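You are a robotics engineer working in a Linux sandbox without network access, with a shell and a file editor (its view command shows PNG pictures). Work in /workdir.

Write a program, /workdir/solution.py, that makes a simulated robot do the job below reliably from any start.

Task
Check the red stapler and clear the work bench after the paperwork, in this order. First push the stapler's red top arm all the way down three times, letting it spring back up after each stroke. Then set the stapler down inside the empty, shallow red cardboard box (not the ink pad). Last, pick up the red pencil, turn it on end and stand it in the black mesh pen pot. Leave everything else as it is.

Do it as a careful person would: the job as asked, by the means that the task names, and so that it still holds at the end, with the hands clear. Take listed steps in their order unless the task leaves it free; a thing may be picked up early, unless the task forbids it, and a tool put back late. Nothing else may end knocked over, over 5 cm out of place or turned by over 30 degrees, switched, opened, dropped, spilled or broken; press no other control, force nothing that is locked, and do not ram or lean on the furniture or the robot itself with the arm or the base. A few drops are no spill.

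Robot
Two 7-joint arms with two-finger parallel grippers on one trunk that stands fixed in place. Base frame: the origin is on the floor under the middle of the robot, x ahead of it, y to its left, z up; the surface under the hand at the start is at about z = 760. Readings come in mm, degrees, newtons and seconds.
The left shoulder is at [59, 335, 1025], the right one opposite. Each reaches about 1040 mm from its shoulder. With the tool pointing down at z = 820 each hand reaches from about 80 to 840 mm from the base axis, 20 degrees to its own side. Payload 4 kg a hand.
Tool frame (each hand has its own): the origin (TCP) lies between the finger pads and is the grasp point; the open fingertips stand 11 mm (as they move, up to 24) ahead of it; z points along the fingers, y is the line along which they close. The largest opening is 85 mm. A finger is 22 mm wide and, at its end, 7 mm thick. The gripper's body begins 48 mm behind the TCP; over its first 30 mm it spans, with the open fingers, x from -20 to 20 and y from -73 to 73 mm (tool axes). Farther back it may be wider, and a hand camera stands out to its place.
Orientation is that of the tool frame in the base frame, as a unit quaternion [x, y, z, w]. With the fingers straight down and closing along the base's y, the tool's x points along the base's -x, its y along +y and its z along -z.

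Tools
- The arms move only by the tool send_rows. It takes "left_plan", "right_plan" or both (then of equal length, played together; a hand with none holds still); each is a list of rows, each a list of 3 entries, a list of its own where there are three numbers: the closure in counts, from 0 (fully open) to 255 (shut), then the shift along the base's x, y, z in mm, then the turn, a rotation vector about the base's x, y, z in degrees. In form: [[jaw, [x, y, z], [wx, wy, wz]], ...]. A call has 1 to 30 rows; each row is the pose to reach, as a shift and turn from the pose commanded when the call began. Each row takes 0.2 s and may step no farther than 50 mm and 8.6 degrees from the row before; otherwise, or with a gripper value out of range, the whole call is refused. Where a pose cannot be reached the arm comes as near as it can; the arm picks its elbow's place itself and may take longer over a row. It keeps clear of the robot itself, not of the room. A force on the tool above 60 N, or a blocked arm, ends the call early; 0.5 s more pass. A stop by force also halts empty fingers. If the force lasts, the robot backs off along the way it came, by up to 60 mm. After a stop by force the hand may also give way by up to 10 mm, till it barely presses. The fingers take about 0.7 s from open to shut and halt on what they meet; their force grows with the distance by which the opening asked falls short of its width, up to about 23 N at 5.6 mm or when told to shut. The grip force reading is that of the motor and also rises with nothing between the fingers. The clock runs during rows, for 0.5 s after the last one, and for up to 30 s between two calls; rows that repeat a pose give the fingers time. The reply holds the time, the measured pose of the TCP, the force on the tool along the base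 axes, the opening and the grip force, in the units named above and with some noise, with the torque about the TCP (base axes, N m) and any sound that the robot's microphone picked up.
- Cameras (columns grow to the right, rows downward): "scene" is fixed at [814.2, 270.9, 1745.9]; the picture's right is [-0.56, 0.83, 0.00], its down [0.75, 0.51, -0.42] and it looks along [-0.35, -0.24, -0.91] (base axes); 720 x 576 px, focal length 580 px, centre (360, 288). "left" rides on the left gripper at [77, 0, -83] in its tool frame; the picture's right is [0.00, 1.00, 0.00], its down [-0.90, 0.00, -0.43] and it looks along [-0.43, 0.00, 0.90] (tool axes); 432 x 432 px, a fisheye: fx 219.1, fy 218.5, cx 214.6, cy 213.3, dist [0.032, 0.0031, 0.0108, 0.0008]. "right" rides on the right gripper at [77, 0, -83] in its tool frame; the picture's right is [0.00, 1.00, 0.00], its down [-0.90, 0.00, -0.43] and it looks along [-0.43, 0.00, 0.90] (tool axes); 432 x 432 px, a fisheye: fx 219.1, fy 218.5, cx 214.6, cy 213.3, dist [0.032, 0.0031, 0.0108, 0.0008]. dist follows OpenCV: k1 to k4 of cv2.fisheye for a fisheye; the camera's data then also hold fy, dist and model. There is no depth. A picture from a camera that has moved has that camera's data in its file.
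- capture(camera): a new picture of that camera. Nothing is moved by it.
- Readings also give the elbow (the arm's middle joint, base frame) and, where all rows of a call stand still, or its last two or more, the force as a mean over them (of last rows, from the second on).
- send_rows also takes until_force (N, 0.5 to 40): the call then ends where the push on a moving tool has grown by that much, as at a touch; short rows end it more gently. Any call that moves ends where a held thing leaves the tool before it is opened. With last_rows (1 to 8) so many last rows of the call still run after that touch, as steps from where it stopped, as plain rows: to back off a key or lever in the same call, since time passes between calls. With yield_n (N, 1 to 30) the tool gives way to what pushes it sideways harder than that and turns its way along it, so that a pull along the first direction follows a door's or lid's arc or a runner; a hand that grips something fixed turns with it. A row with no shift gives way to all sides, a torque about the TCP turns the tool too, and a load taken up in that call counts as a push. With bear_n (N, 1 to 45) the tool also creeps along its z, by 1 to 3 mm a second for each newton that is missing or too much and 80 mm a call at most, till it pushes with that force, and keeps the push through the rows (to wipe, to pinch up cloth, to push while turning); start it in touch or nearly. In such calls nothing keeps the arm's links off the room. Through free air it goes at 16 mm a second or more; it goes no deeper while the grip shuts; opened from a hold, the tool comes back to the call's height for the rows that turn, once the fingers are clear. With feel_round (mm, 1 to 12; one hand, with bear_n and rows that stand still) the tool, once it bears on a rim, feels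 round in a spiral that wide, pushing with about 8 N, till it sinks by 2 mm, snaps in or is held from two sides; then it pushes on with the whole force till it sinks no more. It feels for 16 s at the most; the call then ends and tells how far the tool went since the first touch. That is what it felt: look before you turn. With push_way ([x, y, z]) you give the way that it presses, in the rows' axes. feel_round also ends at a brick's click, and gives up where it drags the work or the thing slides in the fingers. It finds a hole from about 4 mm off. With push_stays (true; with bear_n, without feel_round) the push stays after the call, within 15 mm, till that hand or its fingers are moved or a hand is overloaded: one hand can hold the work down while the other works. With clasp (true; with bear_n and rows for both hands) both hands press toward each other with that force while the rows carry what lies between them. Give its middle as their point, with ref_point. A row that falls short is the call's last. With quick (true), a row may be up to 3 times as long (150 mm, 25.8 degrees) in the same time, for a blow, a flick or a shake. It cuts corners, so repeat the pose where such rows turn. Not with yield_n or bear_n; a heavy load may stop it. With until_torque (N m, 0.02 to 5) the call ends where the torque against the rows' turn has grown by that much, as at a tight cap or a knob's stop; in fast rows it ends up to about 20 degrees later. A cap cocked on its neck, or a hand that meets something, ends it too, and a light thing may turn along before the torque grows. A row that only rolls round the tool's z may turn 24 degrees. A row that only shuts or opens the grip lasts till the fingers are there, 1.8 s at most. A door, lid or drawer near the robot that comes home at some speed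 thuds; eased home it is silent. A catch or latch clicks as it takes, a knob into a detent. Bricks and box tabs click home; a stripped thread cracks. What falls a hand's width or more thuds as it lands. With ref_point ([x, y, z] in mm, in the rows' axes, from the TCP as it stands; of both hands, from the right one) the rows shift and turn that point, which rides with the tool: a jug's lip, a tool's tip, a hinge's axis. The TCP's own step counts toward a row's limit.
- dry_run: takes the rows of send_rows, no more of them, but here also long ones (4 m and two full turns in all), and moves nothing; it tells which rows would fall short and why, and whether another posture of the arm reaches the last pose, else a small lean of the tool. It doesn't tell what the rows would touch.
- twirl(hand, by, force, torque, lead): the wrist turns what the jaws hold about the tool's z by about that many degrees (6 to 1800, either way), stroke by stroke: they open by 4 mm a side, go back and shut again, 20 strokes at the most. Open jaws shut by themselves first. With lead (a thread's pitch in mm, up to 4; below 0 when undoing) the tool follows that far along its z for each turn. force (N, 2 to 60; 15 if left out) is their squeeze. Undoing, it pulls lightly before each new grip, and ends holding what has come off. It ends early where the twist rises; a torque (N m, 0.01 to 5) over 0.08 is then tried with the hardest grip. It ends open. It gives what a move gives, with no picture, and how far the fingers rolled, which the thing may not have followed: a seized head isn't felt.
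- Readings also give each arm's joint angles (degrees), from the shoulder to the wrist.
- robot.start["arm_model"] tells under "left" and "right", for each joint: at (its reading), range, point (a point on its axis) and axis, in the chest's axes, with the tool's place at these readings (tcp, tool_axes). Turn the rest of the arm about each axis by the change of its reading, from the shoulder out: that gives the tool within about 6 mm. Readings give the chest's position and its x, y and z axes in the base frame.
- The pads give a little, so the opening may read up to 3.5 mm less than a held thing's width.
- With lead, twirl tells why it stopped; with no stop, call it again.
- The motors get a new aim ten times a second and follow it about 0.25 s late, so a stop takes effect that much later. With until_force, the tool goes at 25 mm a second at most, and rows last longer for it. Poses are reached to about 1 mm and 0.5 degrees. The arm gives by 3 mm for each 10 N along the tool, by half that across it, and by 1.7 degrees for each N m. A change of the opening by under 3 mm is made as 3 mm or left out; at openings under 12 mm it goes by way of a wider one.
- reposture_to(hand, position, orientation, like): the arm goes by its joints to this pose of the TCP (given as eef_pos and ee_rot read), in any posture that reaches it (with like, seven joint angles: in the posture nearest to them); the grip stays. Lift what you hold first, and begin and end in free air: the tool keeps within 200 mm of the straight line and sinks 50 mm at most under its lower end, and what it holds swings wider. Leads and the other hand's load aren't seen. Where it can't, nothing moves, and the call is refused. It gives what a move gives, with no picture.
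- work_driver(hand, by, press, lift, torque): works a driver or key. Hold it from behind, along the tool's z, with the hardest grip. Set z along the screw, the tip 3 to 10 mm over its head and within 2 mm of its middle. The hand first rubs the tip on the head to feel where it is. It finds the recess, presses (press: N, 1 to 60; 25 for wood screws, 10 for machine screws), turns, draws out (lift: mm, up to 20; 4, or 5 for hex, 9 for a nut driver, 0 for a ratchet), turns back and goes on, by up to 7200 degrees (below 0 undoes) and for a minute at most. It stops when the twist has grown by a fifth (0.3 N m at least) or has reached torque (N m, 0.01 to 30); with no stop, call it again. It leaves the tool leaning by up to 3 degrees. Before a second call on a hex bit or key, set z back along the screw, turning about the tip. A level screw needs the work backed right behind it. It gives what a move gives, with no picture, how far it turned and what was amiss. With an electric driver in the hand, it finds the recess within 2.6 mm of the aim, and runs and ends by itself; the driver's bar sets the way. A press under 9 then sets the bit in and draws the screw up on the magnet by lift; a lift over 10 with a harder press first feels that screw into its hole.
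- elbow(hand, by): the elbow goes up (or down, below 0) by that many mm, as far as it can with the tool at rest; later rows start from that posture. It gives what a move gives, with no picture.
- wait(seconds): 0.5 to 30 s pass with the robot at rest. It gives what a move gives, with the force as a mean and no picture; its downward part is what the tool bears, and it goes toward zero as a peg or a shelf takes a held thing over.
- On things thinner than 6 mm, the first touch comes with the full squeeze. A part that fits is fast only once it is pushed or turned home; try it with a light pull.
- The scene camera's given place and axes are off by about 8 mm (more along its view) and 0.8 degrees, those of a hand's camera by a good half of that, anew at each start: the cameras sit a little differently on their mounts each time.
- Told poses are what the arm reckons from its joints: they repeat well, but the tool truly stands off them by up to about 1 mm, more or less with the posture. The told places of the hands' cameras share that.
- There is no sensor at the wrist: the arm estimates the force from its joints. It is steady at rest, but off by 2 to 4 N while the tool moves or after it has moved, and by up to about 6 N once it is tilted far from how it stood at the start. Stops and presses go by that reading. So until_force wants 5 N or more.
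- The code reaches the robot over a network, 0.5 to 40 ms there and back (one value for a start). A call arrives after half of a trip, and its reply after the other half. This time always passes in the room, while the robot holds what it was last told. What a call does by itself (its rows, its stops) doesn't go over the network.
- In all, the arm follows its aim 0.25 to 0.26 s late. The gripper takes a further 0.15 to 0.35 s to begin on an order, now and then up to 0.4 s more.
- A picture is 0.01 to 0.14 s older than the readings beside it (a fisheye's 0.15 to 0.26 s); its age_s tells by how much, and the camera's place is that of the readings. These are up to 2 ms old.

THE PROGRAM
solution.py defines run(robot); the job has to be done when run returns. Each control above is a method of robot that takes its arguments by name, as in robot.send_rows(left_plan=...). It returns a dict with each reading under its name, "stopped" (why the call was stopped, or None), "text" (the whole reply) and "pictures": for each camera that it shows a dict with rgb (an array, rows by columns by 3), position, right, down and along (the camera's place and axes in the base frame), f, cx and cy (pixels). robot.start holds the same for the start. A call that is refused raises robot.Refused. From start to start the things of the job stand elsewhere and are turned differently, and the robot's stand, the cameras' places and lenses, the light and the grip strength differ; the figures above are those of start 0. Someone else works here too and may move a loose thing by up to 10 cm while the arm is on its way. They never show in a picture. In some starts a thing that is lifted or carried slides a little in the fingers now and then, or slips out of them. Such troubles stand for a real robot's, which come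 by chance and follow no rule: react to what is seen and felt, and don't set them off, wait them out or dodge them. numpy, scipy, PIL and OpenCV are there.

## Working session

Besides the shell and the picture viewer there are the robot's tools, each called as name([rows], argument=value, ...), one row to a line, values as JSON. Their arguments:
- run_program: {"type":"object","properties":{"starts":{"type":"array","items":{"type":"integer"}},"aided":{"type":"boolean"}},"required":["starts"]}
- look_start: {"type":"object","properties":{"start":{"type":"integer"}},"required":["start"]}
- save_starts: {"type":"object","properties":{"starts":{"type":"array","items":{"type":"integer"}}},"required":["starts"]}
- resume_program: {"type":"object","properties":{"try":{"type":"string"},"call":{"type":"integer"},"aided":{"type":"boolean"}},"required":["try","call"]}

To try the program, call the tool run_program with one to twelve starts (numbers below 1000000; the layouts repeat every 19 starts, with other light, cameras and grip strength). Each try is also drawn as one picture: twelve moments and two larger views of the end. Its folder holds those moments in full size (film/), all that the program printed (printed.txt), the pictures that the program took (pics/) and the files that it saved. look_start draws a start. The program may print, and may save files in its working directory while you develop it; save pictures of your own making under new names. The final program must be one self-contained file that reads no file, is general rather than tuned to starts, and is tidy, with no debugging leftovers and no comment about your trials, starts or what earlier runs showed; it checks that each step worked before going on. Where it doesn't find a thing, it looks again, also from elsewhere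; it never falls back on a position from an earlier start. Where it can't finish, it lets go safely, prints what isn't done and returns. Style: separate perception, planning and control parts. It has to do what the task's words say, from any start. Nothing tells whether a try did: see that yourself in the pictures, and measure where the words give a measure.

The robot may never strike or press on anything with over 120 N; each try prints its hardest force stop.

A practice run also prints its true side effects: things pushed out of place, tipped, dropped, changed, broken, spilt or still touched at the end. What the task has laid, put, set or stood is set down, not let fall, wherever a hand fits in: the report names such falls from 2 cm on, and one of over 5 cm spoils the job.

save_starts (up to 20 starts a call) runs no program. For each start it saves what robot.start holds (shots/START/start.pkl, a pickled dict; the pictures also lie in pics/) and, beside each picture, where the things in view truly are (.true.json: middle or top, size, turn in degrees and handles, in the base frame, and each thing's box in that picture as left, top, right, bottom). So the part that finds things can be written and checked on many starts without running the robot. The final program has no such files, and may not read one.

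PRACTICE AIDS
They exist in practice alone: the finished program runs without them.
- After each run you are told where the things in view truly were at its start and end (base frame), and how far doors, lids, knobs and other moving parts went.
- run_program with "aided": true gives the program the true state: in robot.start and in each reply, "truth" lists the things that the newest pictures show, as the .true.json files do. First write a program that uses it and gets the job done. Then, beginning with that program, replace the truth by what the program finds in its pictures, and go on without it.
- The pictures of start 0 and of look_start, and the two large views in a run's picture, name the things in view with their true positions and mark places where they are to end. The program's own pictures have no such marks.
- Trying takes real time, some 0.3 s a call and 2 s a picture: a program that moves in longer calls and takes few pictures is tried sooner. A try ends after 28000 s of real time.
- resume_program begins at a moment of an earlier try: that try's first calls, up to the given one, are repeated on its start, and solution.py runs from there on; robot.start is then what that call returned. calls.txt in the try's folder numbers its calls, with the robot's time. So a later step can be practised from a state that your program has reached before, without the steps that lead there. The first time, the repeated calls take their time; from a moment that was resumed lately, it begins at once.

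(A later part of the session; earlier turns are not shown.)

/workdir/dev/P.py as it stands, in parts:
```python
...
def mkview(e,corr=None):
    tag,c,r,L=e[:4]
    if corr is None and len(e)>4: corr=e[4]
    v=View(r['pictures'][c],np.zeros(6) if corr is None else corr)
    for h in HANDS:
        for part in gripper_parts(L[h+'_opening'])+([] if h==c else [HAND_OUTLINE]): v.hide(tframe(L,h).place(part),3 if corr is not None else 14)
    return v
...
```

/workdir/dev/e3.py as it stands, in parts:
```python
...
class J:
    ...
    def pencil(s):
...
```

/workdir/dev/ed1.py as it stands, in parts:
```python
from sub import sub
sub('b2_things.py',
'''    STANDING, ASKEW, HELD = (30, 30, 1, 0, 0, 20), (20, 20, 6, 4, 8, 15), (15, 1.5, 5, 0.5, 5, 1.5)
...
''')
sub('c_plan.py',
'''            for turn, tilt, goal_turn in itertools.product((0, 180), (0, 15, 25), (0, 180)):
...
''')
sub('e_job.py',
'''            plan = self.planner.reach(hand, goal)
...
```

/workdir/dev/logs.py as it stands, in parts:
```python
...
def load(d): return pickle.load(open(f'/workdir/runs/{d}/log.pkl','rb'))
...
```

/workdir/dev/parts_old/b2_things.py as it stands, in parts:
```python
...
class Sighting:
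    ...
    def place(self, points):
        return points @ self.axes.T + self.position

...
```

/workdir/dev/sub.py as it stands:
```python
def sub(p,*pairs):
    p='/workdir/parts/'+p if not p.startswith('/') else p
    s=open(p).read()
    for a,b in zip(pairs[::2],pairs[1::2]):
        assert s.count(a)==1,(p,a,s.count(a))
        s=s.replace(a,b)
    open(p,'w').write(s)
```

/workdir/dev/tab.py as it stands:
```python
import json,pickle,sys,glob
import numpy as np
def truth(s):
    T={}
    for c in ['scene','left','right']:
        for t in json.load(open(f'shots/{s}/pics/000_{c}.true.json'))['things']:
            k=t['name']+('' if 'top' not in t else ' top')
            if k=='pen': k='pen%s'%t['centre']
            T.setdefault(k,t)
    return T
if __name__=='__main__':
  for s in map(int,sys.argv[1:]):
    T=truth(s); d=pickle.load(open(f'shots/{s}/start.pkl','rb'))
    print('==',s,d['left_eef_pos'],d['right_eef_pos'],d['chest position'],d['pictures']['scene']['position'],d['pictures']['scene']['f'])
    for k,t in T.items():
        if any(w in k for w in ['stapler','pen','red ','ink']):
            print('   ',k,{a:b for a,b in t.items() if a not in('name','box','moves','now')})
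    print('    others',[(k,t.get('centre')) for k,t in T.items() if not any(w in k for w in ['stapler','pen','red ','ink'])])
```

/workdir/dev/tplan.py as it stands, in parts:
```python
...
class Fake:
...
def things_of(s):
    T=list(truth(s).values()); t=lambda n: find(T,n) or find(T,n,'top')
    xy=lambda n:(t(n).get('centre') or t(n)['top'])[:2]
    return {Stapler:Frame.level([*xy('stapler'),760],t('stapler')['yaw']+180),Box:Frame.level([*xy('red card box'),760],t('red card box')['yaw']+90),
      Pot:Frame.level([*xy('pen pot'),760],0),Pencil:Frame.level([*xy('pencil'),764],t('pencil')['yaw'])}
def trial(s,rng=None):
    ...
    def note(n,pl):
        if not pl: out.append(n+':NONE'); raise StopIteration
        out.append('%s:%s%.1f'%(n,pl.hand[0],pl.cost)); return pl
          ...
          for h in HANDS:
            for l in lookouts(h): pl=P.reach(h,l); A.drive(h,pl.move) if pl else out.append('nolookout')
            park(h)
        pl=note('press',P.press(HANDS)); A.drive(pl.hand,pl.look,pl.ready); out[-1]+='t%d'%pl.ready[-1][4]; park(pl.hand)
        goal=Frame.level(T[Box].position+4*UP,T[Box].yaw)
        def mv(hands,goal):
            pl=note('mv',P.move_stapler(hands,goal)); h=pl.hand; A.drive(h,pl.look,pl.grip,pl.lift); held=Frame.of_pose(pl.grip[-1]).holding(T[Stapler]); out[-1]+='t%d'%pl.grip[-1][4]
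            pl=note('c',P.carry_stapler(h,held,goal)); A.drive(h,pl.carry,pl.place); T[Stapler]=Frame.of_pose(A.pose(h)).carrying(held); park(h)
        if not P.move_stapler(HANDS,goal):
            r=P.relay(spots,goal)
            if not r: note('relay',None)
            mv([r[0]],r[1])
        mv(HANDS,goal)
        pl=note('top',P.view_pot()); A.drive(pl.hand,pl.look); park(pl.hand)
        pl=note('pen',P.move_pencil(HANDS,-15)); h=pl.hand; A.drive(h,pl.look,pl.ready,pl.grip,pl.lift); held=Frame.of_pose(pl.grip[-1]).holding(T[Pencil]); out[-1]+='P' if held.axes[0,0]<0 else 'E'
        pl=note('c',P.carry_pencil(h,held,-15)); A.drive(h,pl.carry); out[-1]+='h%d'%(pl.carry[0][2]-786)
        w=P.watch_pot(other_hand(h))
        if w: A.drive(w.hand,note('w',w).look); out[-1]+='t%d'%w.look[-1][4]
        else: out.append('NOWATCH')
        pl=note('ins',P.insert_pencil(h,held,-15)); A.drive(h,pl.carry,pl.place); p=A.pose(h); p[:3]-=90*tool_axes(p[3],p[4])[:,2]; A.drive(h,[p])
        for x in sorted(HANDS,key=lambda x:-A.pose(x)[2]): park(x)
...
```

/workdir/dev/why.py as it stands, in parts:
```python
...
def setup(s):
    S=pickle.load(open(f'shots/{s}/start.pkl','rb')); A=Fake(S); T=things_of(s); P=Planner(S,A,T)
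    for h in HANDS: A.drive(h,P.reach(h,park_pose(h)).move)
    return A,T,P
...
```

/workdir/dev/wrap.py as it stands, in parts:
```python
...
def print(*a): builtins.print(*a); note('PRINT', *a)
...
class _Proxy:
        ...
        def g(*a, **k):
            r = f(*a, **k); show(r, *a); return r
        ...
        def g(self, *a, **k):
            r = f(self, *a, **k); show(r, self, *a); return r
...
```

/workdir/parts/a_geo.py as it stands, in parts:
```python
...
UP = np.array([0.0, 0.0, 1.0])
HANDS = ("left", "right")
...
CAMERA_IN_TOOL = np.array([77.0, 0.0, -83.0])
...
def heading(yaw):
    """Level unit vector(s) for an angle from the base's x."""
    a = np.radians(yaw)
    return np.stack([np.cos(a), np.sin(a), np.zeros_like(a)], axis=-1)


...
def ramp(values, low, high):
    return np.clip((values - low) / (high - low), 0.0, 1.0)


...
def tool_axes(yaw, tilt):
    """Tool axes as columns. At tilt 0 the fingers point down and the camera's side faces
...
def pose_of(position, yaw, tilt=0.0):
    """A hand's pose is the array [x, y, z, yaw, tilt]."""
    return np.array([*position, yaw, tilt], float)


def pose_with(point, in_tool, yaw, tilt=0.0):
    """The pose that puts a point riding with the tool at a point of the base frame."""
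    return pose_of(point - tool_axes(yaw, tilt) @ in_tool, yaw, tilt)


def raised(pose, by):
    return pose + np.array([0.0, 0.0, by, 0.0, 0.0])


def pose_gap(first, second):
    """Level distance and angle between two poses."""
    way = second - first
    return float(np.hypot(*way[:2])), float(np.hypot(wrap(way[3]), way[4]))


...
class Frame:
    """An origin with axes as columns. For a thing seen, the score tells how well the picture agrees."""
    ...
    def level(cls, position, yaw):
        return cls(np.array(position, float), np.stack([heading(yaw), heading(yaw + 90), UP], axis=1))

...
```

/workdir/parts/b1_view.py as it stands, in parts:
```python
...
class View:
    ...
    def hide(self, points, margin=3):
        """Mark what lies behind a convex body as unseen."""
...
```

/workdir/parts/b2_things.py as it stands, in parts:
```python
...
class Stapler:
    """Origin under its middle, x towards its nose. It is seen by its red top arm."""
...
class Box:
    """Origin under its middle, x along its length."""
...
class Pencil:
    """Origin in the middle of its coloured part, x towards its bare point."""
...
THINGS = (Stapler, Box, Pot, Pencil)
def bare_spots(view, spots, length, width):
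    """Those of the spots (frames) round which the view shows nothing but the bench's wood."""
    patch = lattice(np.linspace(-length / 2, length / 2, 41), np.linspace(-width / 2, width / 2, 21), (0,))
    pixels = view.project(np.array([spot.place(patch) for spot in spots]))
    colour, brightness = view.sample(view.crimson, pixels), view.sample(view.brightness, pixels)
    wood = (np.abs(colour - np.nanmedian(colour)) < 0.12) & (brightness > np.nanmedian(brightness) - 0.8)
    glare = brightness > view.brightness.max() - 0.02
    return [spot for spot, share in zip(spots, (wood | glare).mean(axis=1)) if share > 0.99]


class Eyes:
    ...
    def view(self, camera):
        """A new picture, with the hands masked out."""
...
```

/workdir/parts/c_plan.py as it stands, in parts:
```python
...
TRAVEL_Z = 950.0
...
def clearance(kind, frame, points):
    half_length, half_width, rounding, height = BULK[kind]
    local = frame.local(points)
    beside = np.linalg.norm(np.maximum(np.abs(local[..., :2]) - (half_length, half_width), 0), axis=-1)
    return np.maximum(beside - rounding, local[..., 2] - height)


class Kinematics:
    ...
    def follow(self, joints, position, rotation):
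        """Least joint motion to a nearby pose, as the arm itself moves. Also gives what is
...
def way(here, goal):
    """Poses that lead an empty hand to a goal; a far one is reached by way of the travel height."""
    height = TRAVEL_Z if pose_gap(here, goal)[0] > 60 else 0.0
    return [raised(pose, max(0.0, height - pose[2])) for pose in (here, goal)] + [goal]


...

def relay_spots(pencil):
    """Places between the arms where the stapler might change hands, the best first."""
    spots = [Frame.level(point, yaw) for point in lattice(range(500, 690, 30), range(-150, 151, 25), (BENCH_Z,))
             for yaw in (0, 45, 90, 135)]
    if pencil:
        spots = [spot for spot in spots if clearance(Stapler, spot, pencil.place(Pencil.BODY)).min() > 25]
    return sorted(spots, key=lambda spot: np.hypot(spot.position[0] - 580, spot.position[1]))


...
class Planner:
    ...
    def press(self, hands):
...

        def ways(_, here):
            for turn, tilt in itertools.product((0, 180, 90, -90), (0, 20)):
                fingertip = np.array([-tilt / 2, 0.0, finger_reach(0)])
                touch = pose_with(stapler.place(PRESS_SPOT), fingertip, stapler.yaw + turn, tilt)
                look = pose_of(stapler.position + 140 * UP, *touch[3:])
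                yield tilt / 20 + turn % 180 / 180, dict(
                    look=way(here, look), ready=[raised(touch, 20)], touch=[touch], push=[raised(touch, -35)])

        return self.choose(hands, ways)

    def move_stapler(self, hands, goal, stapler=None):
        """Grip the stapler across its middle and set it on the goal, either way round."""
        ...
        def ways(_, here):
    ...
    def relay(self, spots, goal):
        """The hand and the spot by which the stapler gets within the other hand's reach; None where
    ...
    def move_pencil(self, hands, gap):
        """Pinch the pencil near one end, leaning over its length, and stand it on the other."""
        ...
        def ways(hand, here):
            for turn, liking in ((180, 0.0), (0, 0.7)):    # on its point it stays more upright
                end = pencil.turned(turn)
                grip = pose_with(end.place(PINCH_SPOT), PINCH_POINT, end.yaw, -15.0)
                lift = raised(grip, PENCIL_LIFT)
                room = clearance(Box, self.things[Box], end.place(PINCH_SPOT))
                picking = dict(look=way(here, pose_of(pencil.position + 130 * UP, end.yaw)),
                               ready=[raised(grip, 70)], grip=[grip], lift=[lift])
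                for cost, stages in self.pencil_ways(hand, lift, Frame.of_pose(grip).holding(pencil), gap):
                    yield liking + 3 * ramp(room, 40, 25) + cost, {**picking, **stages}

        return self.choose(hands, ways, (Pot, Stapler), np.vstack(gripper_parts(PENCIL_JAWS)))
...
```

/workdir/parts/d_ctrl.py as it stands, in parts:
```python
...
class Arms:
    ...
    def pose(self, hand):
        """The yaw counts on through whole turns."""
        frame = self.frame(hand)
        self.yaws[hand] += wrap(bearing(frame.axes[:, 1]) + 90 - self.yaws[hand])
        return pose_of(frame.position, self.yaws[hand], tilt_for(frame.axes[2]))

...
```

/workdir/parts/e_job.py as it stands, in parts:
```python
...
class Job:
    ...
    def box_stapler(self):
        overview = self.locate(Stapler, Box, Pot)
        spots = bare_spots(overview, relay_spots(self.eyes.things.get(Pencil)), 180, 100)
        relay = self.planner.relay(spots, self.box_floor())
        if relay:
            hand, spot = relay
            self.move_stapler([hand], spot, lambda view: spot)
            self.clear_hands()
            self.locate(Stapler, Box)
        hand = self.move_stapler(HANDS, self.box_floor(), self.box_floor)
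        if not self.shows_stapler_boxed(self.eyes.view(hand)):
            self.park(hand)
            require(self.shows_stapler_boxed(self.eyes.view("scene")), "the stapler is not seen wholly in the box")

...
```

```bash
cd /workdir/dev && (timeout 550 python3 tplan.py 1 > tp1.txt 2>&1 & timeout 550 python3 tplan.py 2 > tp2.txt 2>&1 & timeout 550 python3 tplan.py > tp0.txt 2>&1 ; wait); nproc; cat tp0.txt; grep -h "NONE\|noparkroute\|NOWATCH" tp1.txt tp2.txt; wc -l tp?.txt
```

```text
2
0 3s swing29 swing27 press:r0.5t0 mv:r3.6t25 c:r2.0 noparkroute swing104 top:l0.4 pen:r3.8P c:r2.6h40 w:l3.2t-30 ins:r2.4 noparkroute swing144
1 8s swing23 swing30 press:r0.5t0 mv:r0.8t0 c:r0.2 mv:l0.6t0 c:l0.1 top:l0.5 pen:r5.9E c:r3.3h40 w:l3.3t80 ins:r0.9 noparkroute swing157
2 4s swing23 swing28 press:r0.5t0 mv:r1.9t15 c:r0.9 swing32 top:l0.4 pen:r3.7E c:r2.7h40 w:l3.4t-30 ins:r2.4 noparkroute swing126
3 3s swing23 swing29 press:l0.6t0 mv:l0.8t0 c:l0.2 top:l0.5 pen:r3.1P c:r2.7h40 w:l3.4t-30 ins:r2.1 swing53
4 3s swing30 swing25 press:r0.3t0 mv:l1.6t15 c:l0.4 top:l0.4 swing15 pen:l4.0P c:l3.0h40 w:r1.0t80 ins:l0.8 noparkroute swing125
5 3s nolookout nolookout swing23 press:r1.9t20 mv:r4.5t25 c:r2.6 noparkroute swing84 top:l2.2 pen:r3.7E c:r2.8h40 w:l5.0t-30 ins:r2.4 swing91
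6 3s swing31 swing26 press:l0.4t0 mv:l0.6t0 c:l0.2 top:l0.4 pen:r2.9P c:r2.5h40 w:l2.8t-30 ins:r0.7 noparkroute swing132
7 4s swing26 swing22 press:l0.4t0 mv:l0.8t0 c:l0.4 top:l0.4 pen:r3.1P c:r2.7h40 w:l3.3t-30 ins:r2.5 swing70
8 4s swing27 swing30 press:r0.4t0 mv:l1.7t15 c:l0.4 swing20 top:l0.4 pen:r4.0P c:r2.8h40 w:l3.3t-30 ins:r2.4 noparkroute swing122
9 3s swing26 swing27 press:r0.5t0 mv:r2.1t25 c:r0.6 swing23 top:l0.4 pen:r4.7E c:r2.9h40 w:l3.3t-30 ins:r2.4 noparkroute swing123
10 2s swing24 swing32 press:r0.6t0 mv:r0.8t0 c:r0.1 top:l0.6 pen:r3.4P c:r2.8h40 w:l1.1t80 ins:r0.3 noparkroute swing107
11 7s swing30 swing29 press:r0.6t0 mv:r0.8t0 c:r0.2 mv:l0.8t0 c:l0.3 top:l0.6 pen:r8.3P c:r3.1h40 w:l3.2t-30 ins:r0.7 noparkroute swing135
12 4s swing23 swing31 press:r0.3t0 mv:r0.6t0 c:r0.3 top:l0.4 pen:r3.4P c:r2.8h40 w:l0.8t80 ins:r0.2 noparkroute swing110
13 3s swing24 swing16 press:r0.4t0 mv:r1.5t15 c:r0.5 swing18 top:l0.4 pen:l3.2E c:l2.8h80 w:r1.0t80 ins:l0.5 swing86
14 6s swing26 swing31 press:r1.3t0 mv:r1.3t0 c:r0.4 mv:l0.7t0 c:l0.2 top:l0.5 pen:r4.0E c:r2.8h40 w:l3.3t-30 ins:r2.0 noparkroute swing105
15 7s swing25 swing29 press:r0.4t0 mv:r0.6t0 c:r0.1 mv:l0.7t0 c:l0.2 top:l0.4 pen:r3.4P c:r2.8h40 w:l2.4t-30 ins:r0.2 noparkroute swing128
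16 4s swing24 swing25 press:l1.4t0 mv:l0.6t0 c:l0.2 top:l0.4 pen:r3.9E c:r2.7h40 w:l3.3t-30 ins:r2.4 swing86
17 4s swing26 swing30 press:r0.4t0 mv:r1.9t15 c:r0.8 swing21 top:l0.4 pen:r3.1P c:r3.0h40 w:l2.8t-30 ins:r0.6 noparkroute swing109
18 4s swing25 swing30 press:r1.5t20 mv:r2.2t15 c:r0.9 swing36 top:l0.4 pen:r3.8E c:r2.6h40 w:l3.3t-30 ins:r2.4 noparkroute swing123
0 6s box[652. 295.] press:r0.5t0 mv:r1.0t0 c:r0.4 mv:l0.9t0 c:l0.3 top:l0.4 pen:r4.0E c:r3.0h40 w:l3.3t-30 ins:r2.4 noparkroute swing149
2 3s box[515. 199.] press:r0.5t0 mv:r1.4t15 c:r0.4 swing28 top:l0.4 pen:r3.7E c:r2.7h40 w:l3.4t-30 ins:r2.4 noparkroute swing126
4 3s stapler[ 537. -144.] press:r0.3t0 mv:l1.5t15 c:l0.3 top:l0.4 pen:l4.1P c:l3.1h40 w:r1.0t80 ins:l0.8 noparkroute swing127
5 1s box[642. 336.] press:r1.9t20 relay:NONE
6 3s stapler[481.  87.] press:l0.4t0 mv:l0.8t0 c:l0.4 top:l0.4 pen:r2.9P c:r2.5h40 w:l2.8t-30 ins:r0.7 noparkroute swing132
9 2s stapler[ 586. -305.] press:r0.4t0 mv:r2.2t25 c:r0.7 swing36 top:l0.4 pen:r4.7E c:r2.9h40 w:l3.3t-30 ins:r2.4 noparkroute swing123
10 2s pencil[ 750. -322.] press:r0.6t0 mv:r0.8t0 c:r0.1 top:l0.6 pen:NONE
11 5s pencil[751.   3.] press:r0.6t0 mv:r0.8t0 c:r0.2 mv:l0.8t0 c:l0.3 top:l0.6 pen:NONE
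12 3s stapler[ 592. -246.] press:r0.4t0 mv:r0.6t0 c:r0.2 top:l0.4 pen:r3.4P c:r2.9h40 w:l0.8t80 ins:r0.2 noparkroute swing111
13 1s pen pot[735.  94.] press:r0.4t0 mv:r1.5t15 c:NONE
14 5s pen pot[834.  70.] press:r1.3t0 mv:r1.3t0 c:r0.4 mv:l0.7t0 c:l0.2 top:l0.4 pen:r3.9E c:r2.6h40 w:l2.1t80 ins:r0.4 noparkroute swing151
15 7s pencil[ 487. -130.] press:r0.4t0 mv:r0.6t0 c:r0.1 mv:l0.7t0 c:l0.2 top:l0.4 pen:r3.5P c:r2.8h40 w:l2.8t-30 ins:r0.8 noparkroute swing176
16 3s stapler[726.  54.] press:l3.0t20 mv:l2.6t25 c:l9.2 top:l0.4 pen:r3.9E c:r2.7h40 w:l2.7t80 ins:r0.8 noparkroute swing126
17 3s pencil[ 578. -159.] press:r0.4t0 mv:r1.9t15 c:r0.8 swing21 top:l0.4 pen:r3.2P c:r3.0h40 w:l2.8t-30 ins:r0.6 noparkroute swing113
18 3s box[599. 105.] press:r1.5t20 mv:r1.6t15 c:r0.2 top:l0.4 pen:r3.8E c:r2.7h40 w:l2.8t-30 ins:r0.6 noparkroute swing106
0 2s pen pot[763.  82.] press:r0.5t0 mv:r3.6t25 c:r2.0 noparkroute swing104 top:l0.4 pen:r3.7P c:r2.6h40 w:l2.7t-30 ins:r0.9 noparkroute swing172
1 6s pencil[520. -61.] press:r0.5t0 mv:r0.8t0 c:r0.2 mv:l0.6t0 c:l0.1 top:l0.5 pen:l2.9P c:l1.8h40 w:r0.7t80 ins:l0.5 noparkroute swing141
2 3s stapler[ 603. -159.] press:r0.4t0 mv:r1.9t15 c:r1.0 swing36 top:l0.4 pen:r3.7E c:r2.7h40 w:l3.4t-30 ins:r2.4 noparkroute swing126
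4 2s pencil[555. 113.] press:r0.3t0 mv:l1.6t15 c:l0.4 top:l0.4 swing15 pen:l3.9P c:l3.5h80 w:r1.0t80 ins:l0.8 noparkroute swing117
5 2s pencil[665. -33.] press:r1.9t20 mv:r4.5t25 c:r2.6 noparkroute swing84 top:l2.1 pen:r5.1P c:r2.8h40 w:l4.7t-30 ins:r2.4 swing98
6 2s pencil[ 558. -165.] press:l0.4t0 mv:l0.6t0 c:l0.2 top:l0.4 pen:r2.9P c:r2.6h40 w:l2.8t-30 ins:r0.7 noparkroute swing138
8 2s stapler[ 566. -106.] press:r0.4t0 mv:l1.7t15 c:l0.3 swing16 top:l0.4 pen:r4.0P c:r2.8h40 w:l3.3t-30 ins:r2.4 noparkroute swing123
9 2s pencil[ 652. -135.] press:r0.5t0 mv:r2.1t25 c:r0.6 swing23 top:l0.4 pen:r3.9E c:r2.9h40 w:l3.3t-30 ins:r2.4 noparkroute swing114
10 2s box[642. -58.] press:r0.6t0 mv:r0.8t0 c:r0.1 top:l0.6 pen:r3.4P c:r4.5h80 w:l1.1t80 ins:r0.3 noparkroute swing108
11 4s box[546. 345.] press:r0.6t0 mv:r0.8t0 c:r0.2 mv:l0.8t0 c:l0.3 top:l0.6 pen:r8.3P c:r3.1h40 w:l3.2t-30 ins:r0.7 noparkroute swing135
12 2s box[544. 134.] press:r0.3t0 mv:r0.7t0 c:r0.4 top:l0.4 pen:r3.2P c:r2.7h40 w:l1.2t80 ins:r0.9 noparkroute swing155
13 2s pencil[515. -40.] press:r0.4t0 mv:r1.5t15 c:r0.5 swing18 top:l0.4 pen:l3.3E c:l4.3h160 w:r0.4t80 ins:l0.5 noparkroute swing133
14 4s box[589. 329.] press:r1.3t0 mv:r1.3t0 c:r0.4 mv:l0.7t0 c:l0.3 top:l0.5 pen:r4.0E c:r2.8h40 w:l3.4t-30 ins:r2.0 noparkroute swing105
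15 4s pen pot[693. 153.] press:r0.4t0 mv:r0.6t0 c:r0.1 mv:l1.8t15 c:l2.5 top:l0.4 pen:r3.8P c:r3.1h40 w:l1.7t-30 ins:r0.2 noparkroute swing121
17 2s stapler[ 699. -134.] press:r1.4t20 mv:r1.8t15 c:r0.7 swing19 top:l0.4 pen:r3.1P c:r3.0h40 w:l2.8t-30 ins:r0.6 noparkroute swing109
18 2s stapler[666.  29.] press:l1.5t20 mv:l1.3t15 c:l0.2 top:l0.4 pen:r3.8E c:r2.6h40 w:l3.3t-30 ins:r2.4 noparkroute swing123
0 3s pencil[545.  81.] press:r0.5t0 mv:r3.6t25 c:r2.0 noparkroute swing104 top:l0.4 pen:l2.6P c:l2.1h40 w:r0.7t80 ins:l0.5 noparkroute swing112
1 3s box[602. 249.] press:r0.5t0 mv:r2.8t25 c:r0.7 swing44 top:l0.5 pen:r5.9E c:r3.3h40 w:l3.4t-30 ins:r2.0 noparkroute swing112
2 4s pencil[ 521. -106.] press:r0.5t0 mv:r1.9t15 c:r0.9 swing32 top:l0.4 pen:r3.8E c:r2.8h40 w:l3.4t-30 ins:r2.4 noparkroute swing135
4 3s pencil[487. -46.] press:r0.3t0 mv:l1.6t15 c:l0.4 top:l0.4 swing15 pen:r3.3P c:r2.5h40 w:l2.8t-30 ins:r0.8 noparkroute swing163
6 3s pen pot[837. 145.] press:l0.4t0 mv:l0.6t0 c:l0.2 top:l0.4 pen:r2.8P c:r2.4h40 w:l3.4t-30 ins:r2.4 noparkroute swing112
9 2s stapler[ 609. -326.] press:r0.4t0 mv:r2.1t25 c:r0.7 swing36 top:l0.4 pen:r4.7E c:r2.9h40 w:l3.3t-30 ins:r2.4 noparkroute swing123
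10 3s box[515.  -8.] press:r0.6t0 mv:r0.8t0 c:r0.1 top:l0.6 pen:r3.5P c:r2.8h40 w:l1.1t80 ins:r0.3 noparkroute swing109
11 5s box[509. 394.] press:r0.6t0 mv:r0.8t0 c:r0.2 mv:l0.9t0 c:l0.3 top:l0.6 pen:r8.3P c:r3.1h40 w:l3.2t-30 ins:r0.7 noparkroute swing135
12 3s stapler[ 516. -335.] press:r0.4t0 mv:r0.7t0 c:r0.3 top:l0.4 pen:r3.4P c:r2.9h40 w:l0.8t80 ins:r0.2 noparkroute swing112
14 6s pen pot[850.  86.] press:r1.3t0 mv:r1.3t0 c:r0.4 mv:l0.7t0 c:l0.2 top:l0.5 pen:r3.9E c:r2.6h40 w:l3.2t80 ins:r0.9 noparkroute swing153
15 7s stapler[ 656. -272.] press:r0.3t0 mv:r0.6t0 c:r0.2 mv:l0.7t0 c:l0.2 top:l0.4 pen:r3.3P c:r2.7h40 w:l2.8t-30 ins:r0.8 noparkroute swing175
18 0s stapler[784. -29.] press:NONE
0 3s stapler[ 471. -238.] press:r0.5t0 mv:r3.6t25 c:r2.0 noparkroute swing104 top:l0.4 pen:r3.8P c:r2.6h40 w:l3.2t-30 ins:r2.4 noparkroute swing144
1 6s pen pot[949. 117.] press:r0.5t0 mv:r0.8t0 c:r0.2 mv:l0.6t0 c:l0.1 top:l1.2 pen:l6.2E c:l2.4h40 w:r1.1t80 ins:l1.1 noparkroute swing128
2 3s pen pot[768. 153.] press:r0.5t0 mv:r1.9t15 c:r0.9 swing32 top:l0.4 pen:r3.7E c:r2.7h40 w:l2.3t80 ins:r0.8 noparkroute swing150
3 4s pen pot[843.  82.] press:l0.6t0 mv:l0.8t0 c:l0.2 top:l0.4 pen:r2.8P c:r2.4h40 w:l1.1t80 ins:r0.9 noparkroute swing142
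4 2s stapler[556. -66.] press:r0.3t0 mv:l1.0t0 c:l0.3 top:l0.4 pen:l4.1P c:l3.1h40 w:r1.0t80 ins:l0.8 noparkroute swing126
5 2s stapler[694.  84.] press:r1.7t20 mv:r4.2t25 c:r2.4 noparkroute swing84 top:l2.1 pen:r3.7E c:r2.8h40 w:l4.9t-30 ins:r2.4 swing91
6 2s stapler[612. 106.] press:l0.4t0 mv:l0.8t0 c:l0.3 top:l0.4 pen:r2.9P c:r2.5h40 w:l2.8t-30 ins:r0.7 noparkroute swing132
8 2s box[566. 287.] press:r0.4t0 mv:l1.6t15 c:l0.3 top:l0.4 pen:r4.0P c:r2.8h40 w:l3.3t-30 ins:r2.4 noparkroute swing122
9 1s pencil[681.   7.] press:r0.5t0 mv:r2.1t25 c:r0.6 swing23 top:l0.4 pen:NONE
10 2s stapler[ 645. -222.] press:r0.4t0 mv:r0.7t0 c:r0.3 top:l0.6 pen:r3.4P c:r2.8h40 w:l1.1t80 ins:r0.3 noparkroute swing108
11 4s box[645. 378.] press:r0.6t0 mv:r0.8t0 c:r0.2 mv:l0.8t0 c:l0.2 top:l0.6 pen:r8.3P c:r3.1h40 w:l3.2t-30 ins:r0.7 noparkroute swing135
12 2s pencil[ 594. -221.] press:r0.3t0 mv:r0.6t0 c:r0.3 top:l0.4 pen:r3.1P c:r2.7h40 w:l0.8t80 ins:r0.2 noparkroute swing108
13 2s stapler[ 529. -452.] press:r0.2t0 mv:r1.5t0 c:r1.2 noparkroute swing104 top:l0.4 pen:l3.2E c:l2.8h80 w:r1.0t80 ins:l0.5 swing86
14 2s box[648. 241.] press:r1.3t0 mv:r2.4t25 c:r0.5 top:l0.5 pen:r4.1E c:r2.8h40 w:l3.3t-30 ins:r0.6 noparkroute swing110
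15 4s pencil[517. -53.] press:r0.4t0 mv:r0.6t0 c:r0.1 mv:l0.7t0 c:l0.2 top:l0.4 pen:r3.4P c:r2.9h40 w:l2.4t-30 ins:r0.2 noparkroute swing127
16 2s pen pot[770. 194.] press:l3.6t20 mv:l2.4t25 c:l16.0 top:l0.4 pen:r4.0E c:r2.8h40 w:l3.0t-30 ins:r0.7 noparkroute swing120
17 2s pencil[ 500. -224.] press:r0.4t0 mv:r1.9t15 c:r0.8 swing21 top:l0.4 pen:r3.0P c:r2.9h40 w:l2.8t-30 ins:r0.6 noparkroute swing108
18 2s pencil[ 637. -334.] press:r1.5t20 mv:r2.2t15 c:r0.9 swing36 top:l0.4 pen:r3.5E c:r2.6h40 w:l3.3t-30 ins:r2.4 noparkroute swing122
   19 tp0.txt
   38 tp1.txt
   38 tp2.txt
   95 total
```

```bash
cd /workdir/dev && cat > tpen.py <<'E'
from why import *
# coverage of the pencil plan over places and turns, for a typical layout
import time
for s in (9,11):
    A,T,P=setup(s); 
    for h in HANDS: A.q[h]=np.radians([-10,6,2,98,0,76,102.]) if h=='left' else A.q[h]
    print(s,T[Pot].position,T[Pencil].position,T[Pencil].yaw,[np.degrees(A.q[h]).round() for h in HANDS])
    T[Stapler]=Frame.level(T[Box].position,T[Box].yaw)
    for x in (500,600,680,750):
        row=[]
        for y in (-330,-200,-80,20,120):
            c=''
            for yaw in range(0,180,30):
                T[Pencil]=Frame.level([x,y,764],yaw); pl=P.move_pencil(HANDS,-15); c+=(pl.hand[0] if pl else '.')
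            row.append(c)
        print(x,' '.join(row),flush=True)
E
time python3 tpen.py; python3 - <<'E'
import sys; sys.path.insert(0,'/workdir/dev')
from tplan import *
for s in range(19):
    T=things_of(s); print(s,*[(K.NAME[:3],T[K].position[:2].round().tolist(),round(T[K].yaw)) for K in THINGS])
E
```

```text
9 [820. 150. 760.] [664. -57. 764.] 164.0 [array([-10.,   6.,   2.,  98.,   0.,  76., 102.]), array([-33.,   7., -24.,  97.,   3.,  76.,  99.])]
500 rrrrrr rrrrrr lllrrr llllll llllll
600 rrrrrr rrrrrr rlrrrr llllrr llllll
680 rrrrrr rrrrrr rrrrrr ...... llllll
750 ..rr.. ...... ...... ...... ......
11 [870. 150. 760.] [678. -27. 764.] 92.0 [array([-10.,   6.,   2.,  98.,   0.,  76., 102.]), array([-45.,   8., -38.,  97.,   5.,  77.,  96.])]
500 rrrrrr rrrrrr lllrrr llllll llllll
600 rrrrrr rrrrrr rllrrr llllrr llllll
680 rrrrrr rrrrrr r.rrrr ...... llllll
750 .rrr.. ...... ...... ...... ......
0 ('sta', [537.0, -259.0], 28) ('box', [606.0, 310.0], 45) ('pen', [820.0, 150.0], 0) ('pen', [572.0, -4.0], 126)
1 ('sta', [698.0, -231.0], 108) ('box', [670.0, 298.0], 106) ('pen', [870.0, 150.0], 0) ('pen', [613.0, -71.0], -150)
2 ('sta', [638.0, -137.0], -115) ('box', [555.0, 212.0], 1) ('pen', [820.0, 200.0], 0) ('pen', [533.0, -184.0], 63)
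3 ('sta', [631.0, 16.0], 37) ('box', [579.0, 244.0], 85) ('pen', [870.0, 150.0], 0) ('pen', [596.0, -266.0], -47)
4 ('sta', [583.0, -158.0], 107) ('box', [511.0, 264.0], -40) ('pen', [770.0, 200.0], 0) ('pen', [553.0, 27.0], -161)
5 ('sta', [706.0, 45.0], 179) ('box', [626.0, 283.0], -109) ('pen', [870.0, 150.0], 0) ('pen', [582.0, -67.0], 116)
6 ('sta', [579.0, 78.0], 4) ('box', [559.0, 329.0], -4) ('pen', [770.0, 200.0], 0) ('pen', [600.0, -207.0], -96)
7 ('sta', [504.0, 33.0], 89) ('box', [587.0, 380.0], 42) ('pen', [820.0, 200.0], 0) ('pen', [655.0, -252.0], -43)
8 ('sta', [607.0, -128.0], 141) ('box', [614.0, 234.0], 75) ('pen', [820.0, 150.0], 0) ('pen', [711.0, -249.0], 101)
9 ('sta', [648.0, -244.0], 32) ('box', [570.0, 309.0], 59) ('pen', [820.0, 150.0], 0) ('pen', [664.0, -57.0], 164)
10 ('sta', [688.0, -185.0], 88) ('box', [590.0, 0.0], -87) ('pen', [870.0, 100.0], 0) ('pen', [680.0, -340.0], -39)
11 ('sta', [613.0, -268.0], -155) ('box', [596.0, 359.0], -90) ('pen', [870.0, 150.0], 0) ('pen', [678.0, -27.0], 92)
12 ('sta', [598.0, -336.0], -112) ('box', [542.0, 79.0], 83) ('pen', [820.0, 100.0], 0) ('pen', [588.0, -178.0], -10)
13 ('sta', [575.0, -370.0], 20) ('box', [636.0, 72.0], -8) ('pen', [820.0, 100.0], 0) ('pen', [508.0, 42.0], -84)
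14 ('sta', [696.0, -188.0], -15) ('box', [636.0, 283.0], -16) ('pen', [870.0, 150.0], 0) ('pen', [599.0, -333.0], 25)
15 ('sta', [624.0, -218.0], 61) ('box', [555.0, 413.0], -49) ('pen', [770.0, 200.0], 0) ('pen', [470.0, -81.0], -114)
16 ('sta', [666.0, 125.0], 44) ('box', [601.0, 295.0], -92) ('pen', [820.0, 150.0], 0) ('pen', [704.0, -212.0], 94)
17 ('sta', [682.0, -189.0], 109) ('box', [650.0, 158.0], 20) ('pen', [820.0, 200.0], 0) ('pen', [584.0, -199.0], -78)
18 ('sta', [695.0, -40.0], 86) ('box', [570.0, 154.0], 147) ('pen', [820.0, 100.0], 0) ('pen', [562.0, -322.0], 22)
real	1m6.307s
user	1m6.408s
sys	0m0.020s
```

```bash
cd /workdir/dev && cat > t23.py <<'E'
from why import *
A,T,P=setup(9); ch=P.chains['right']; print(np.degrees(ch.limits).T, ch.shoulder)
for yaw,tilt in ((90,0),(90,-15),(180,-15),(0,-15),(0,25)):
  for z in (785,830,855,875,894,950):
    q=A.q['right'][None]; here=A.pose('right'); g=pose_of((600,-335,z),yaw,tilt)
    for p in np.linspace(here,g,30): q=ch.follow(q,p[None,:3],tool_axes(p[3:4],p[4:5]))[0]
    out={}
    for x in range(600,1000,2):
        q,e,_=ch.follow(q,np.array([[x,-335,z]]),tool_axes(g[3:4],g[4:5]))
        for lim in (25,15,10):
            if np.degrees(q[0,3])<lim: out.setdefault(lim,x-59)
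        if e>3 or len(out)==3: break
    print(yaw,tilt,z,out,x-59)
E
python3 t23.py
```

```text
[[-175. -126. -175.    2. -175. -117. -175.]
 [ 175.  126.  175.  145.  175.  117.  175.]] [  58.83 -335.41 1024.7 ]
90 0 785 {25: 715, 15: 727, 10: 731} 731
90 0 830 {25: 711, 15: 721, 10: 725} 725
90 0 855 {25: 705, 15: 717, 10: 721} 721
90 0 875 {25: 701, 15: 713, 10: 717} 717
90 0 894 {25: 697, 15: 709, 10: 711} 711
90 0 950 {25: 679, 15: 691, 10: 695} 695
90 -15 785 {25: 713, 15: 725, 10: 727} 727
90 -15 830 {25: 707, 15: 719, 10: 723} 723
90 -15 855 {25: 703, 15: 715, 10: 719} 719
90 -15 875 {25: 699, 15: 711, 10: 715} 715
90 -15 894 {25: 695, 15: 707, 10: 711} 711
90 -15 950 {25: 679, 15: 691, 10: 695} 695
180 -15 785 {25: 797, 15: 807, 10: 811} 811
180 -15 830 {25: 791, 15: 803, 10: 807} 807
180 -15 855 {25: 787, 15: 799, 10: 803} 803
180 -15 875 {25: 783, 15: 795, 10: 799} 799
180 -15 894 {25: 779, 15: 791, 10: 795} 795
180 -15 950 {25: 763, 15: 775, 10: 779} 779
0 -15 785 {25: 637, 15: 649, 10: 651} 651
0 -15 830 {25: 633, 15: 643, 10: 647} 647
0 -15 855 {25: 629, 15: 639, 10: 643} 643
0 -15 875 {25: 625, 15: 635, 10: 639} 639
0 -15 894 {25: 619, 15: 631, 10: 635} 635
0 -15 950 {25: 603, 15: 615, 10: 619} 619
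0 25 785 {25: 851, 15: 861, 10: 865} 865
0 25 830 {25: 847, 15: 857, 10: 861} 861
0 25 855 {25: 843, 15: 853, 10: 857} 857
0 25 875 {25: 839, 15: 851, 10: 853} 853
0 25 894 {25: 835, 15: 847, 10: 849} 849
0 25 950 {25: 821, 15: 833, 10: 835} 835
```

```bash
cd /workdir/dev && cat > ed2.py <<'E'
from sub import sub
sub('c_plan.py',
'''    """Poses that lead an empty hand to a goal; a far one is reached by way of the travel height."""
    height = TRAVEL_Z if pose_gap(here, goal)[0] > 60 else 0.0
    return [raised(pose, max(0.0, height - pose[2])) for pose in (here, goal)] + [goal]
''','''    """Poses that lead an empty hand to a goal. A far one is reached by way of the travel height,
    where the arm's reach is shorter."""
    height = TRAVEL_Z if pose_gap(here, goal)[0] > 60 else 0.0
    return [pose + max(0.0, height - pose[2]) * np.array([-0.4, 0, 1, 0, 0]) for pose in (here, goal)] + [goal]
''',
'''            for turn, liking in ((180, 0.0), (0, 0.7)):    # on its point it stays more upright
''','''            ends = ((180, 0.0), (0, 0.7))    # on its point it stays more upright
            for (turn, liking), leaning_look in itertools.product(ends, (False, True)):
''',
'''                picking = dict(look=way(here, pose_of(pencil.position + 130 * UP, end.yaw)),
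                               ready=[raised(grip, 70)], grip=[grip], lift=[lift])
''','''                look = raised(grip, 105) if leaning_look else pose_of(pencil.position + 130 * UP, end.yaw)
                picking = dict(look=way(here, look), ready=[raised(grip, 70)], grip=[grip], lift=[lift])
''',
'''                    yield liking + 3 * ramp(room, 40, 25) + cost, {**picking, **stages}
''','''                    yield liking + 2 * leaning_look + 3 * ramp(room, 40, 25) + cost, {**picking, **stages}
''')
E
python3 ed2.py; python3 tpen.py & cat > t24.py <<'E'
from why import *
A,T,P=setup(5); S=pickle.load(open('/workdir/shots/5/start.pkl','rb'))
spots=bare_spots(mkview(('s','scene',S,S)),relay_spots(T[Pencil]),180,100); print(len(spots),[(s.position[:2].tolist(),round(s.yaw)) for s in spots[:20]])
for byaw in (-150,-109,-60):
  goal=Frame.level([642,336,764],byaw)
  for sp in spots[:6]:
    f=lambda p: p and round(p.cost,1)
    print(byaw,sp.position,round(sp.yaw),[f(P.move_stapler([h],sp)) for h in HANDS],[f(P.move_stapler([h],goal,sp)) for h in HANDS])
E
python3 t24.py; wait
```

```text
3 [([680.0, -100.0], 90), ([680.0, -100.0], 135), ([680.0, -125.0], 90)]
-150 [ 680. -100.  760.] 90 [None, np.float64(2.1)] [None, None]
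-150 [ 680. -100.  760.] 135 [None, np.float64(1.9)] [None, None]
-150 [ 680. -125.  760.] 90 [None, np.float64(2.1)] [None, None]
-109 [ 680. -100.  760.] 90 [None, np.float64(2.1)] [None, None]
-109 [ 680. -100.  760.] 135 [None, np.float64(1.9)] [None, None]
-109 [ 680. -125.  760.] 90 [None, np.float64(2.1)] [None, None]
-60 [ 680. -100.  760.] 90 [None, np.float64(2.1)] [None, None]
-60 [ 680. -100.  760.] 135 [None, np.float64(1.9)] [None, None]
-60 [ 680. -125.  760.] 90 [None, np.float64(2.1)] [None, None]
9 [820. 150. 760.] [664. -57. 764.] 164.0 [array([-10.,   6.,   2.,  98.,   0.,  76., 102.]), array([-33.,   7., -24.,  97.,   3.,  76.,  99.])]
500 rrrrrr rrrrrr lllrrr llllll llllll
600 rrrrrr rrrrrr rllrrr llllrr llllll
680 rrrrrr rrrrrr rlrrrr lllllr llllll
750 rrrrrr rrrrrr rrrrlr llr..l lll..l
11 [870. 150. 760.] [678. -27. 764.] 92.0 [array([-10.,   6.,   2.,  98.,   0.,  76., 102.]), array([-45.,   8., -38.,  97.,   5.,  77.,  96.])]
500 rrrrrr rrrrrr lllrrr llllll llllll
600 rrrrrr rrrrrr lllrrr llllrr llllll
680 rrrrrr rrrrrr rlrrrr lllllr llllll
750 rrrrrr rrrrrr rrrrlr llr.ll lll.ll
```

```bash
cd /workdir/dev && cat > ed3.py <<'E'
from sub import sub
sub('c_plan.py',
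'''def relay_spots(pencil):
''','''def relay_spots(things):
''',
'''    if pencil:
        spots = [spot for spot in spots if clearance(Stapler, spot, pencil.place(Pencil.BODY)).min() > 25]
''','''    spots = [spot for spot in spots if clearance(Box, things[Box], spot.place(Stapler.BASE)).min() > 30]
    if Pencil in things:
        spots = [spot for spot in spots if clearance(Stapler, spot, things[Pencil].place(Pencil.BODY)).min() > 25]
''',
'''        def ways(_, here):
            stances = ((270, 180, 80, 0.0), (310, 0, -30, 0.5))    # facing the pot, or looking back at it
            for side, skew, (distance, turn, tilt, cost) in itertools.product((-90, 90), (0, -20, 20, -35, 35), stances):
                away = holder_yaw + side + skew
                look = pose_with(pot.position + distance * heading(away) + 280 * UP, CAMERA_IN_TOOL, away + turn, tilt)
                yield cost + abs(skew) / 30, dict(look=way(here, look))
''','''        def ways(_, here):
            stances = ((270, 180, 80, 0.0), (310, 0, -30, 0.5))    # facing the pot, or looking back at it
            for side, skew in itertools.product((-90, 90), (0, -20, 20, -35, 35)):
                away = holder_yaw + side + skew
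                for distance, turn, tilt, cost in stances:
                    camera = pot.position + distance * heading(away) + 280 * UP
                    look = pose_with(camera, CAMERA_IN_TOOL, away + turn, tilt)
                    yield cost + abs(skew) / 30, dict(look=way(here, look))
''')
sub('b2_things.py',
'''    wood = (np.abs(colour - np.nanmedian(colour)) < 0.12) & (brightness > np.nanmedian(brightness) - 0.8)
    glare = brightness > view.brightness.max() - 0.02
    return [spot for spot, share in zip(spots, (wood | glare).mean(axis=1)) if share > 0.99]
''','''    other = (np.abs(colour - np.nanmedian(colour)) > 0.12) | (brightness < np.nanmedian(brightness) - 0.8)
    glare = brightness > view.brightness.max() - 0.02
    return [spot for spot, share in zip(spots, (other & ~glare).mean(axis=1)) if share < 0.01]
''')
sub('e_job.py',
'''        spots = bare_spots(overview, relay_spots(self.eyes.things.get(Pencil)), 180, 100)
''','''        overview.hide(self.eyes.things[Stapler].place(Stapler.BODY))
        spots = bare_spots(overview, relay_spots(self.eyes.things), 180, 100)
''')
sub('/workdir/dev/tplan.py',
'''    spots=bare_spots(mkview(('s','scene',S,S)),relay_spots(T[Pencil]),180,100)
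''','''    v=mkview(('s','scene',S,S)); v.hide(T[Stapler].place(Stapler.BODY),10); v.hide(T[Box].place(Box.BODY),10); spots=bare_spots(v,relay_spots(T),180,100); out.append('spots%d'%len(spots))
''',
'''        if not P.move_stapler(HANDS,goal):
            r=P.relay(spots,goal)
            if not r: note('relay',None)
            mv([r[0]],r[1])
''','''        r=P.relay(spots,goal)
        if r: mv([r[0]],r[1])
''')
E
python3 ed3.py; (timeout 550 python3 tplan.py 1 > tp1.txt 2>&1 & timeout 550 python3 tplan.py > tp0.txt 2>&1 ; wait); sed 's/ swing[0-9]*//g; s/ noparkroute//g' tp0.txt; grep -h "NONE\|NOWATCH" tp1.txt; tail -2 tp1.txt
```

```text
0 4s spots36 press:r0.5t0 mv:r1.0t0 c:r0.4 mv:l0.9t0 c:l0.3 top:l0.4 pen:r3.8P c:r2.7h40 w:l3.2t-30 ins:r2.4
1 4s spots44 press:r0.4t0 mv:r0.6t0 c:r0.2 mv:l0.5t0 c:l0.1 top:l0.5 pen:l4.2E c:l2.4h40 w:r0.7t80 ins:l0.5
2 2s spots85 press:r0.5t0 mv:r1.9t15 c:r0.9 top:l0.4 pen:r3.7E c:r2.7h40 w:l3.4t-30 ins:r2.3
3 2s spots128 press:l0.4t0 mv:l0.6t0 c:l0.2 top:l0.5 pen:r3.1P c:r2.7h40 w:l3.4t-30 ins:r2.1
4 2s spots49 press:r0.3t0 mv:l1.6t15 c:l0.4 top:l0.4 pen:l4.1P c:l3.0h40 w:r1.0t80 ins:l0.8
5 8s spots26 nolookout nolookout press:r1.8t20 mv:r2.2t15 c:r0.5 mv:l3.4t25 c:l1.9 top:l2.2 pen:r3.7E c:r2.8h40 w:l5.0t-30 ins:r0.8
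6 2s spots169 press:l0.4t0 mv:l0.6t0 c:l0.2 top:l0.4 pen:r2.9P c:r2.5h40 w:l2.8t-30 ins:r0.7
7 2s spots162 press:l0.4t0 mv:l0.8t0 c:l0.4 top:l0.4 pen:r3.1P c:r2.7h40 w:l3.3t-30 ins:r2.5
8 2s spots109 press:r0.4t0 mv:l1.7t15 c:l0.4 top:l0.4 pen:r3.9E c:r2.9h40 w:l3.3t-30 ins:r2.4
9 2s spots75 press:r0.5t0 mv:r2.1t25 c:r0.7 top:l0.4 pen:r4.1E c:r2.9h40 w:l3.3t-30 ins:r2.4
10 2s spots12 press:r0.5t0 mv:r0.6t0 c:r0.1 top:l0.6 pen:r3.3P c:r2.8h40 w:l1.1t80 ins:r0.3
11 3s spots7 press:r0.6t0 mv:r0.8t0 c:r0.2 mv:l0.8t0 c:l0.3 top:l0.6 pen:r5.2P c:r3.1h40 w:l3.2t-30 ins:r0.7
12 2s spots22 press:r0.3t0 mv:r0.6t0 c:r0.3 top:l0.4 pen:r3.4P c:r2.8h40 w:l0.8t80 ins:r0.2
13 2s spots45 press:r0.4t0 mv:r1.5t15 c:r0.5 top:l0.4 pen:l3.2E c:l2.8h80 w:r1.0t80 ins:l0.5
14 4s spots105 press:r1.2t0 mv:r1.1t0 c:r0.5 mv:l0.7t0 c:l0.2 top:l0.5 pen:r4.1E c:r2.8h40 w:l3.3t-30 ins:r0.6
15 4s spots124 press:r0.4t0 mv:r0.6t0 c:r0.2 mv:l0.6t0 c:l0.2 top:l0.4 pen:r3.4P c:r2.8h40 w:l2.8t-30 ins:r0.8
16 2s spots167 press:l1.4t0 mv:l0.5t0 c:l0.2 top:l0.4 pen:r3.8P c:r2.6h40 w:l3.3t-30 ins:r2.4
17 2s spots40 press:r0.4t0 mv:r1.8t15 c:r0.8 top:l0.4 pen:r3.1P c:r3.0h40 w:l2.8t-30 ins:r0.6
18 2s spots104 press:r1.4t20 mv:r2.0t15 c:r0.9 top:l0.4 pen:r3.8E c:r2.6h40 w:l3.3t-30 ins:r2.4
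5 4s spots26 box[642. 336.] press:r1.8t20 mv:NONE
13 1s spots45 pen pot[735.  94.] press:r0.4t0 mv:r1.5t15 c:NONE
17 2s spots40 stapler[ 699. -134.] press:r0.7t0 mv:r1.8t15 c:r0.7 swing18 top:l0.4 pen:r3.1P c:r3.0h40 w:l2.8t-30 ins:r0.6 noparkroute swing109
18 2s spots104 stapler[666.  29.] press:l1.0t0 mv:l1.2t0 c:l0.2 top:l0.4 pen:r3.8E c:r2.6h40 w:l3.3t-30 ins:r2.4 noparkroute swing124
```

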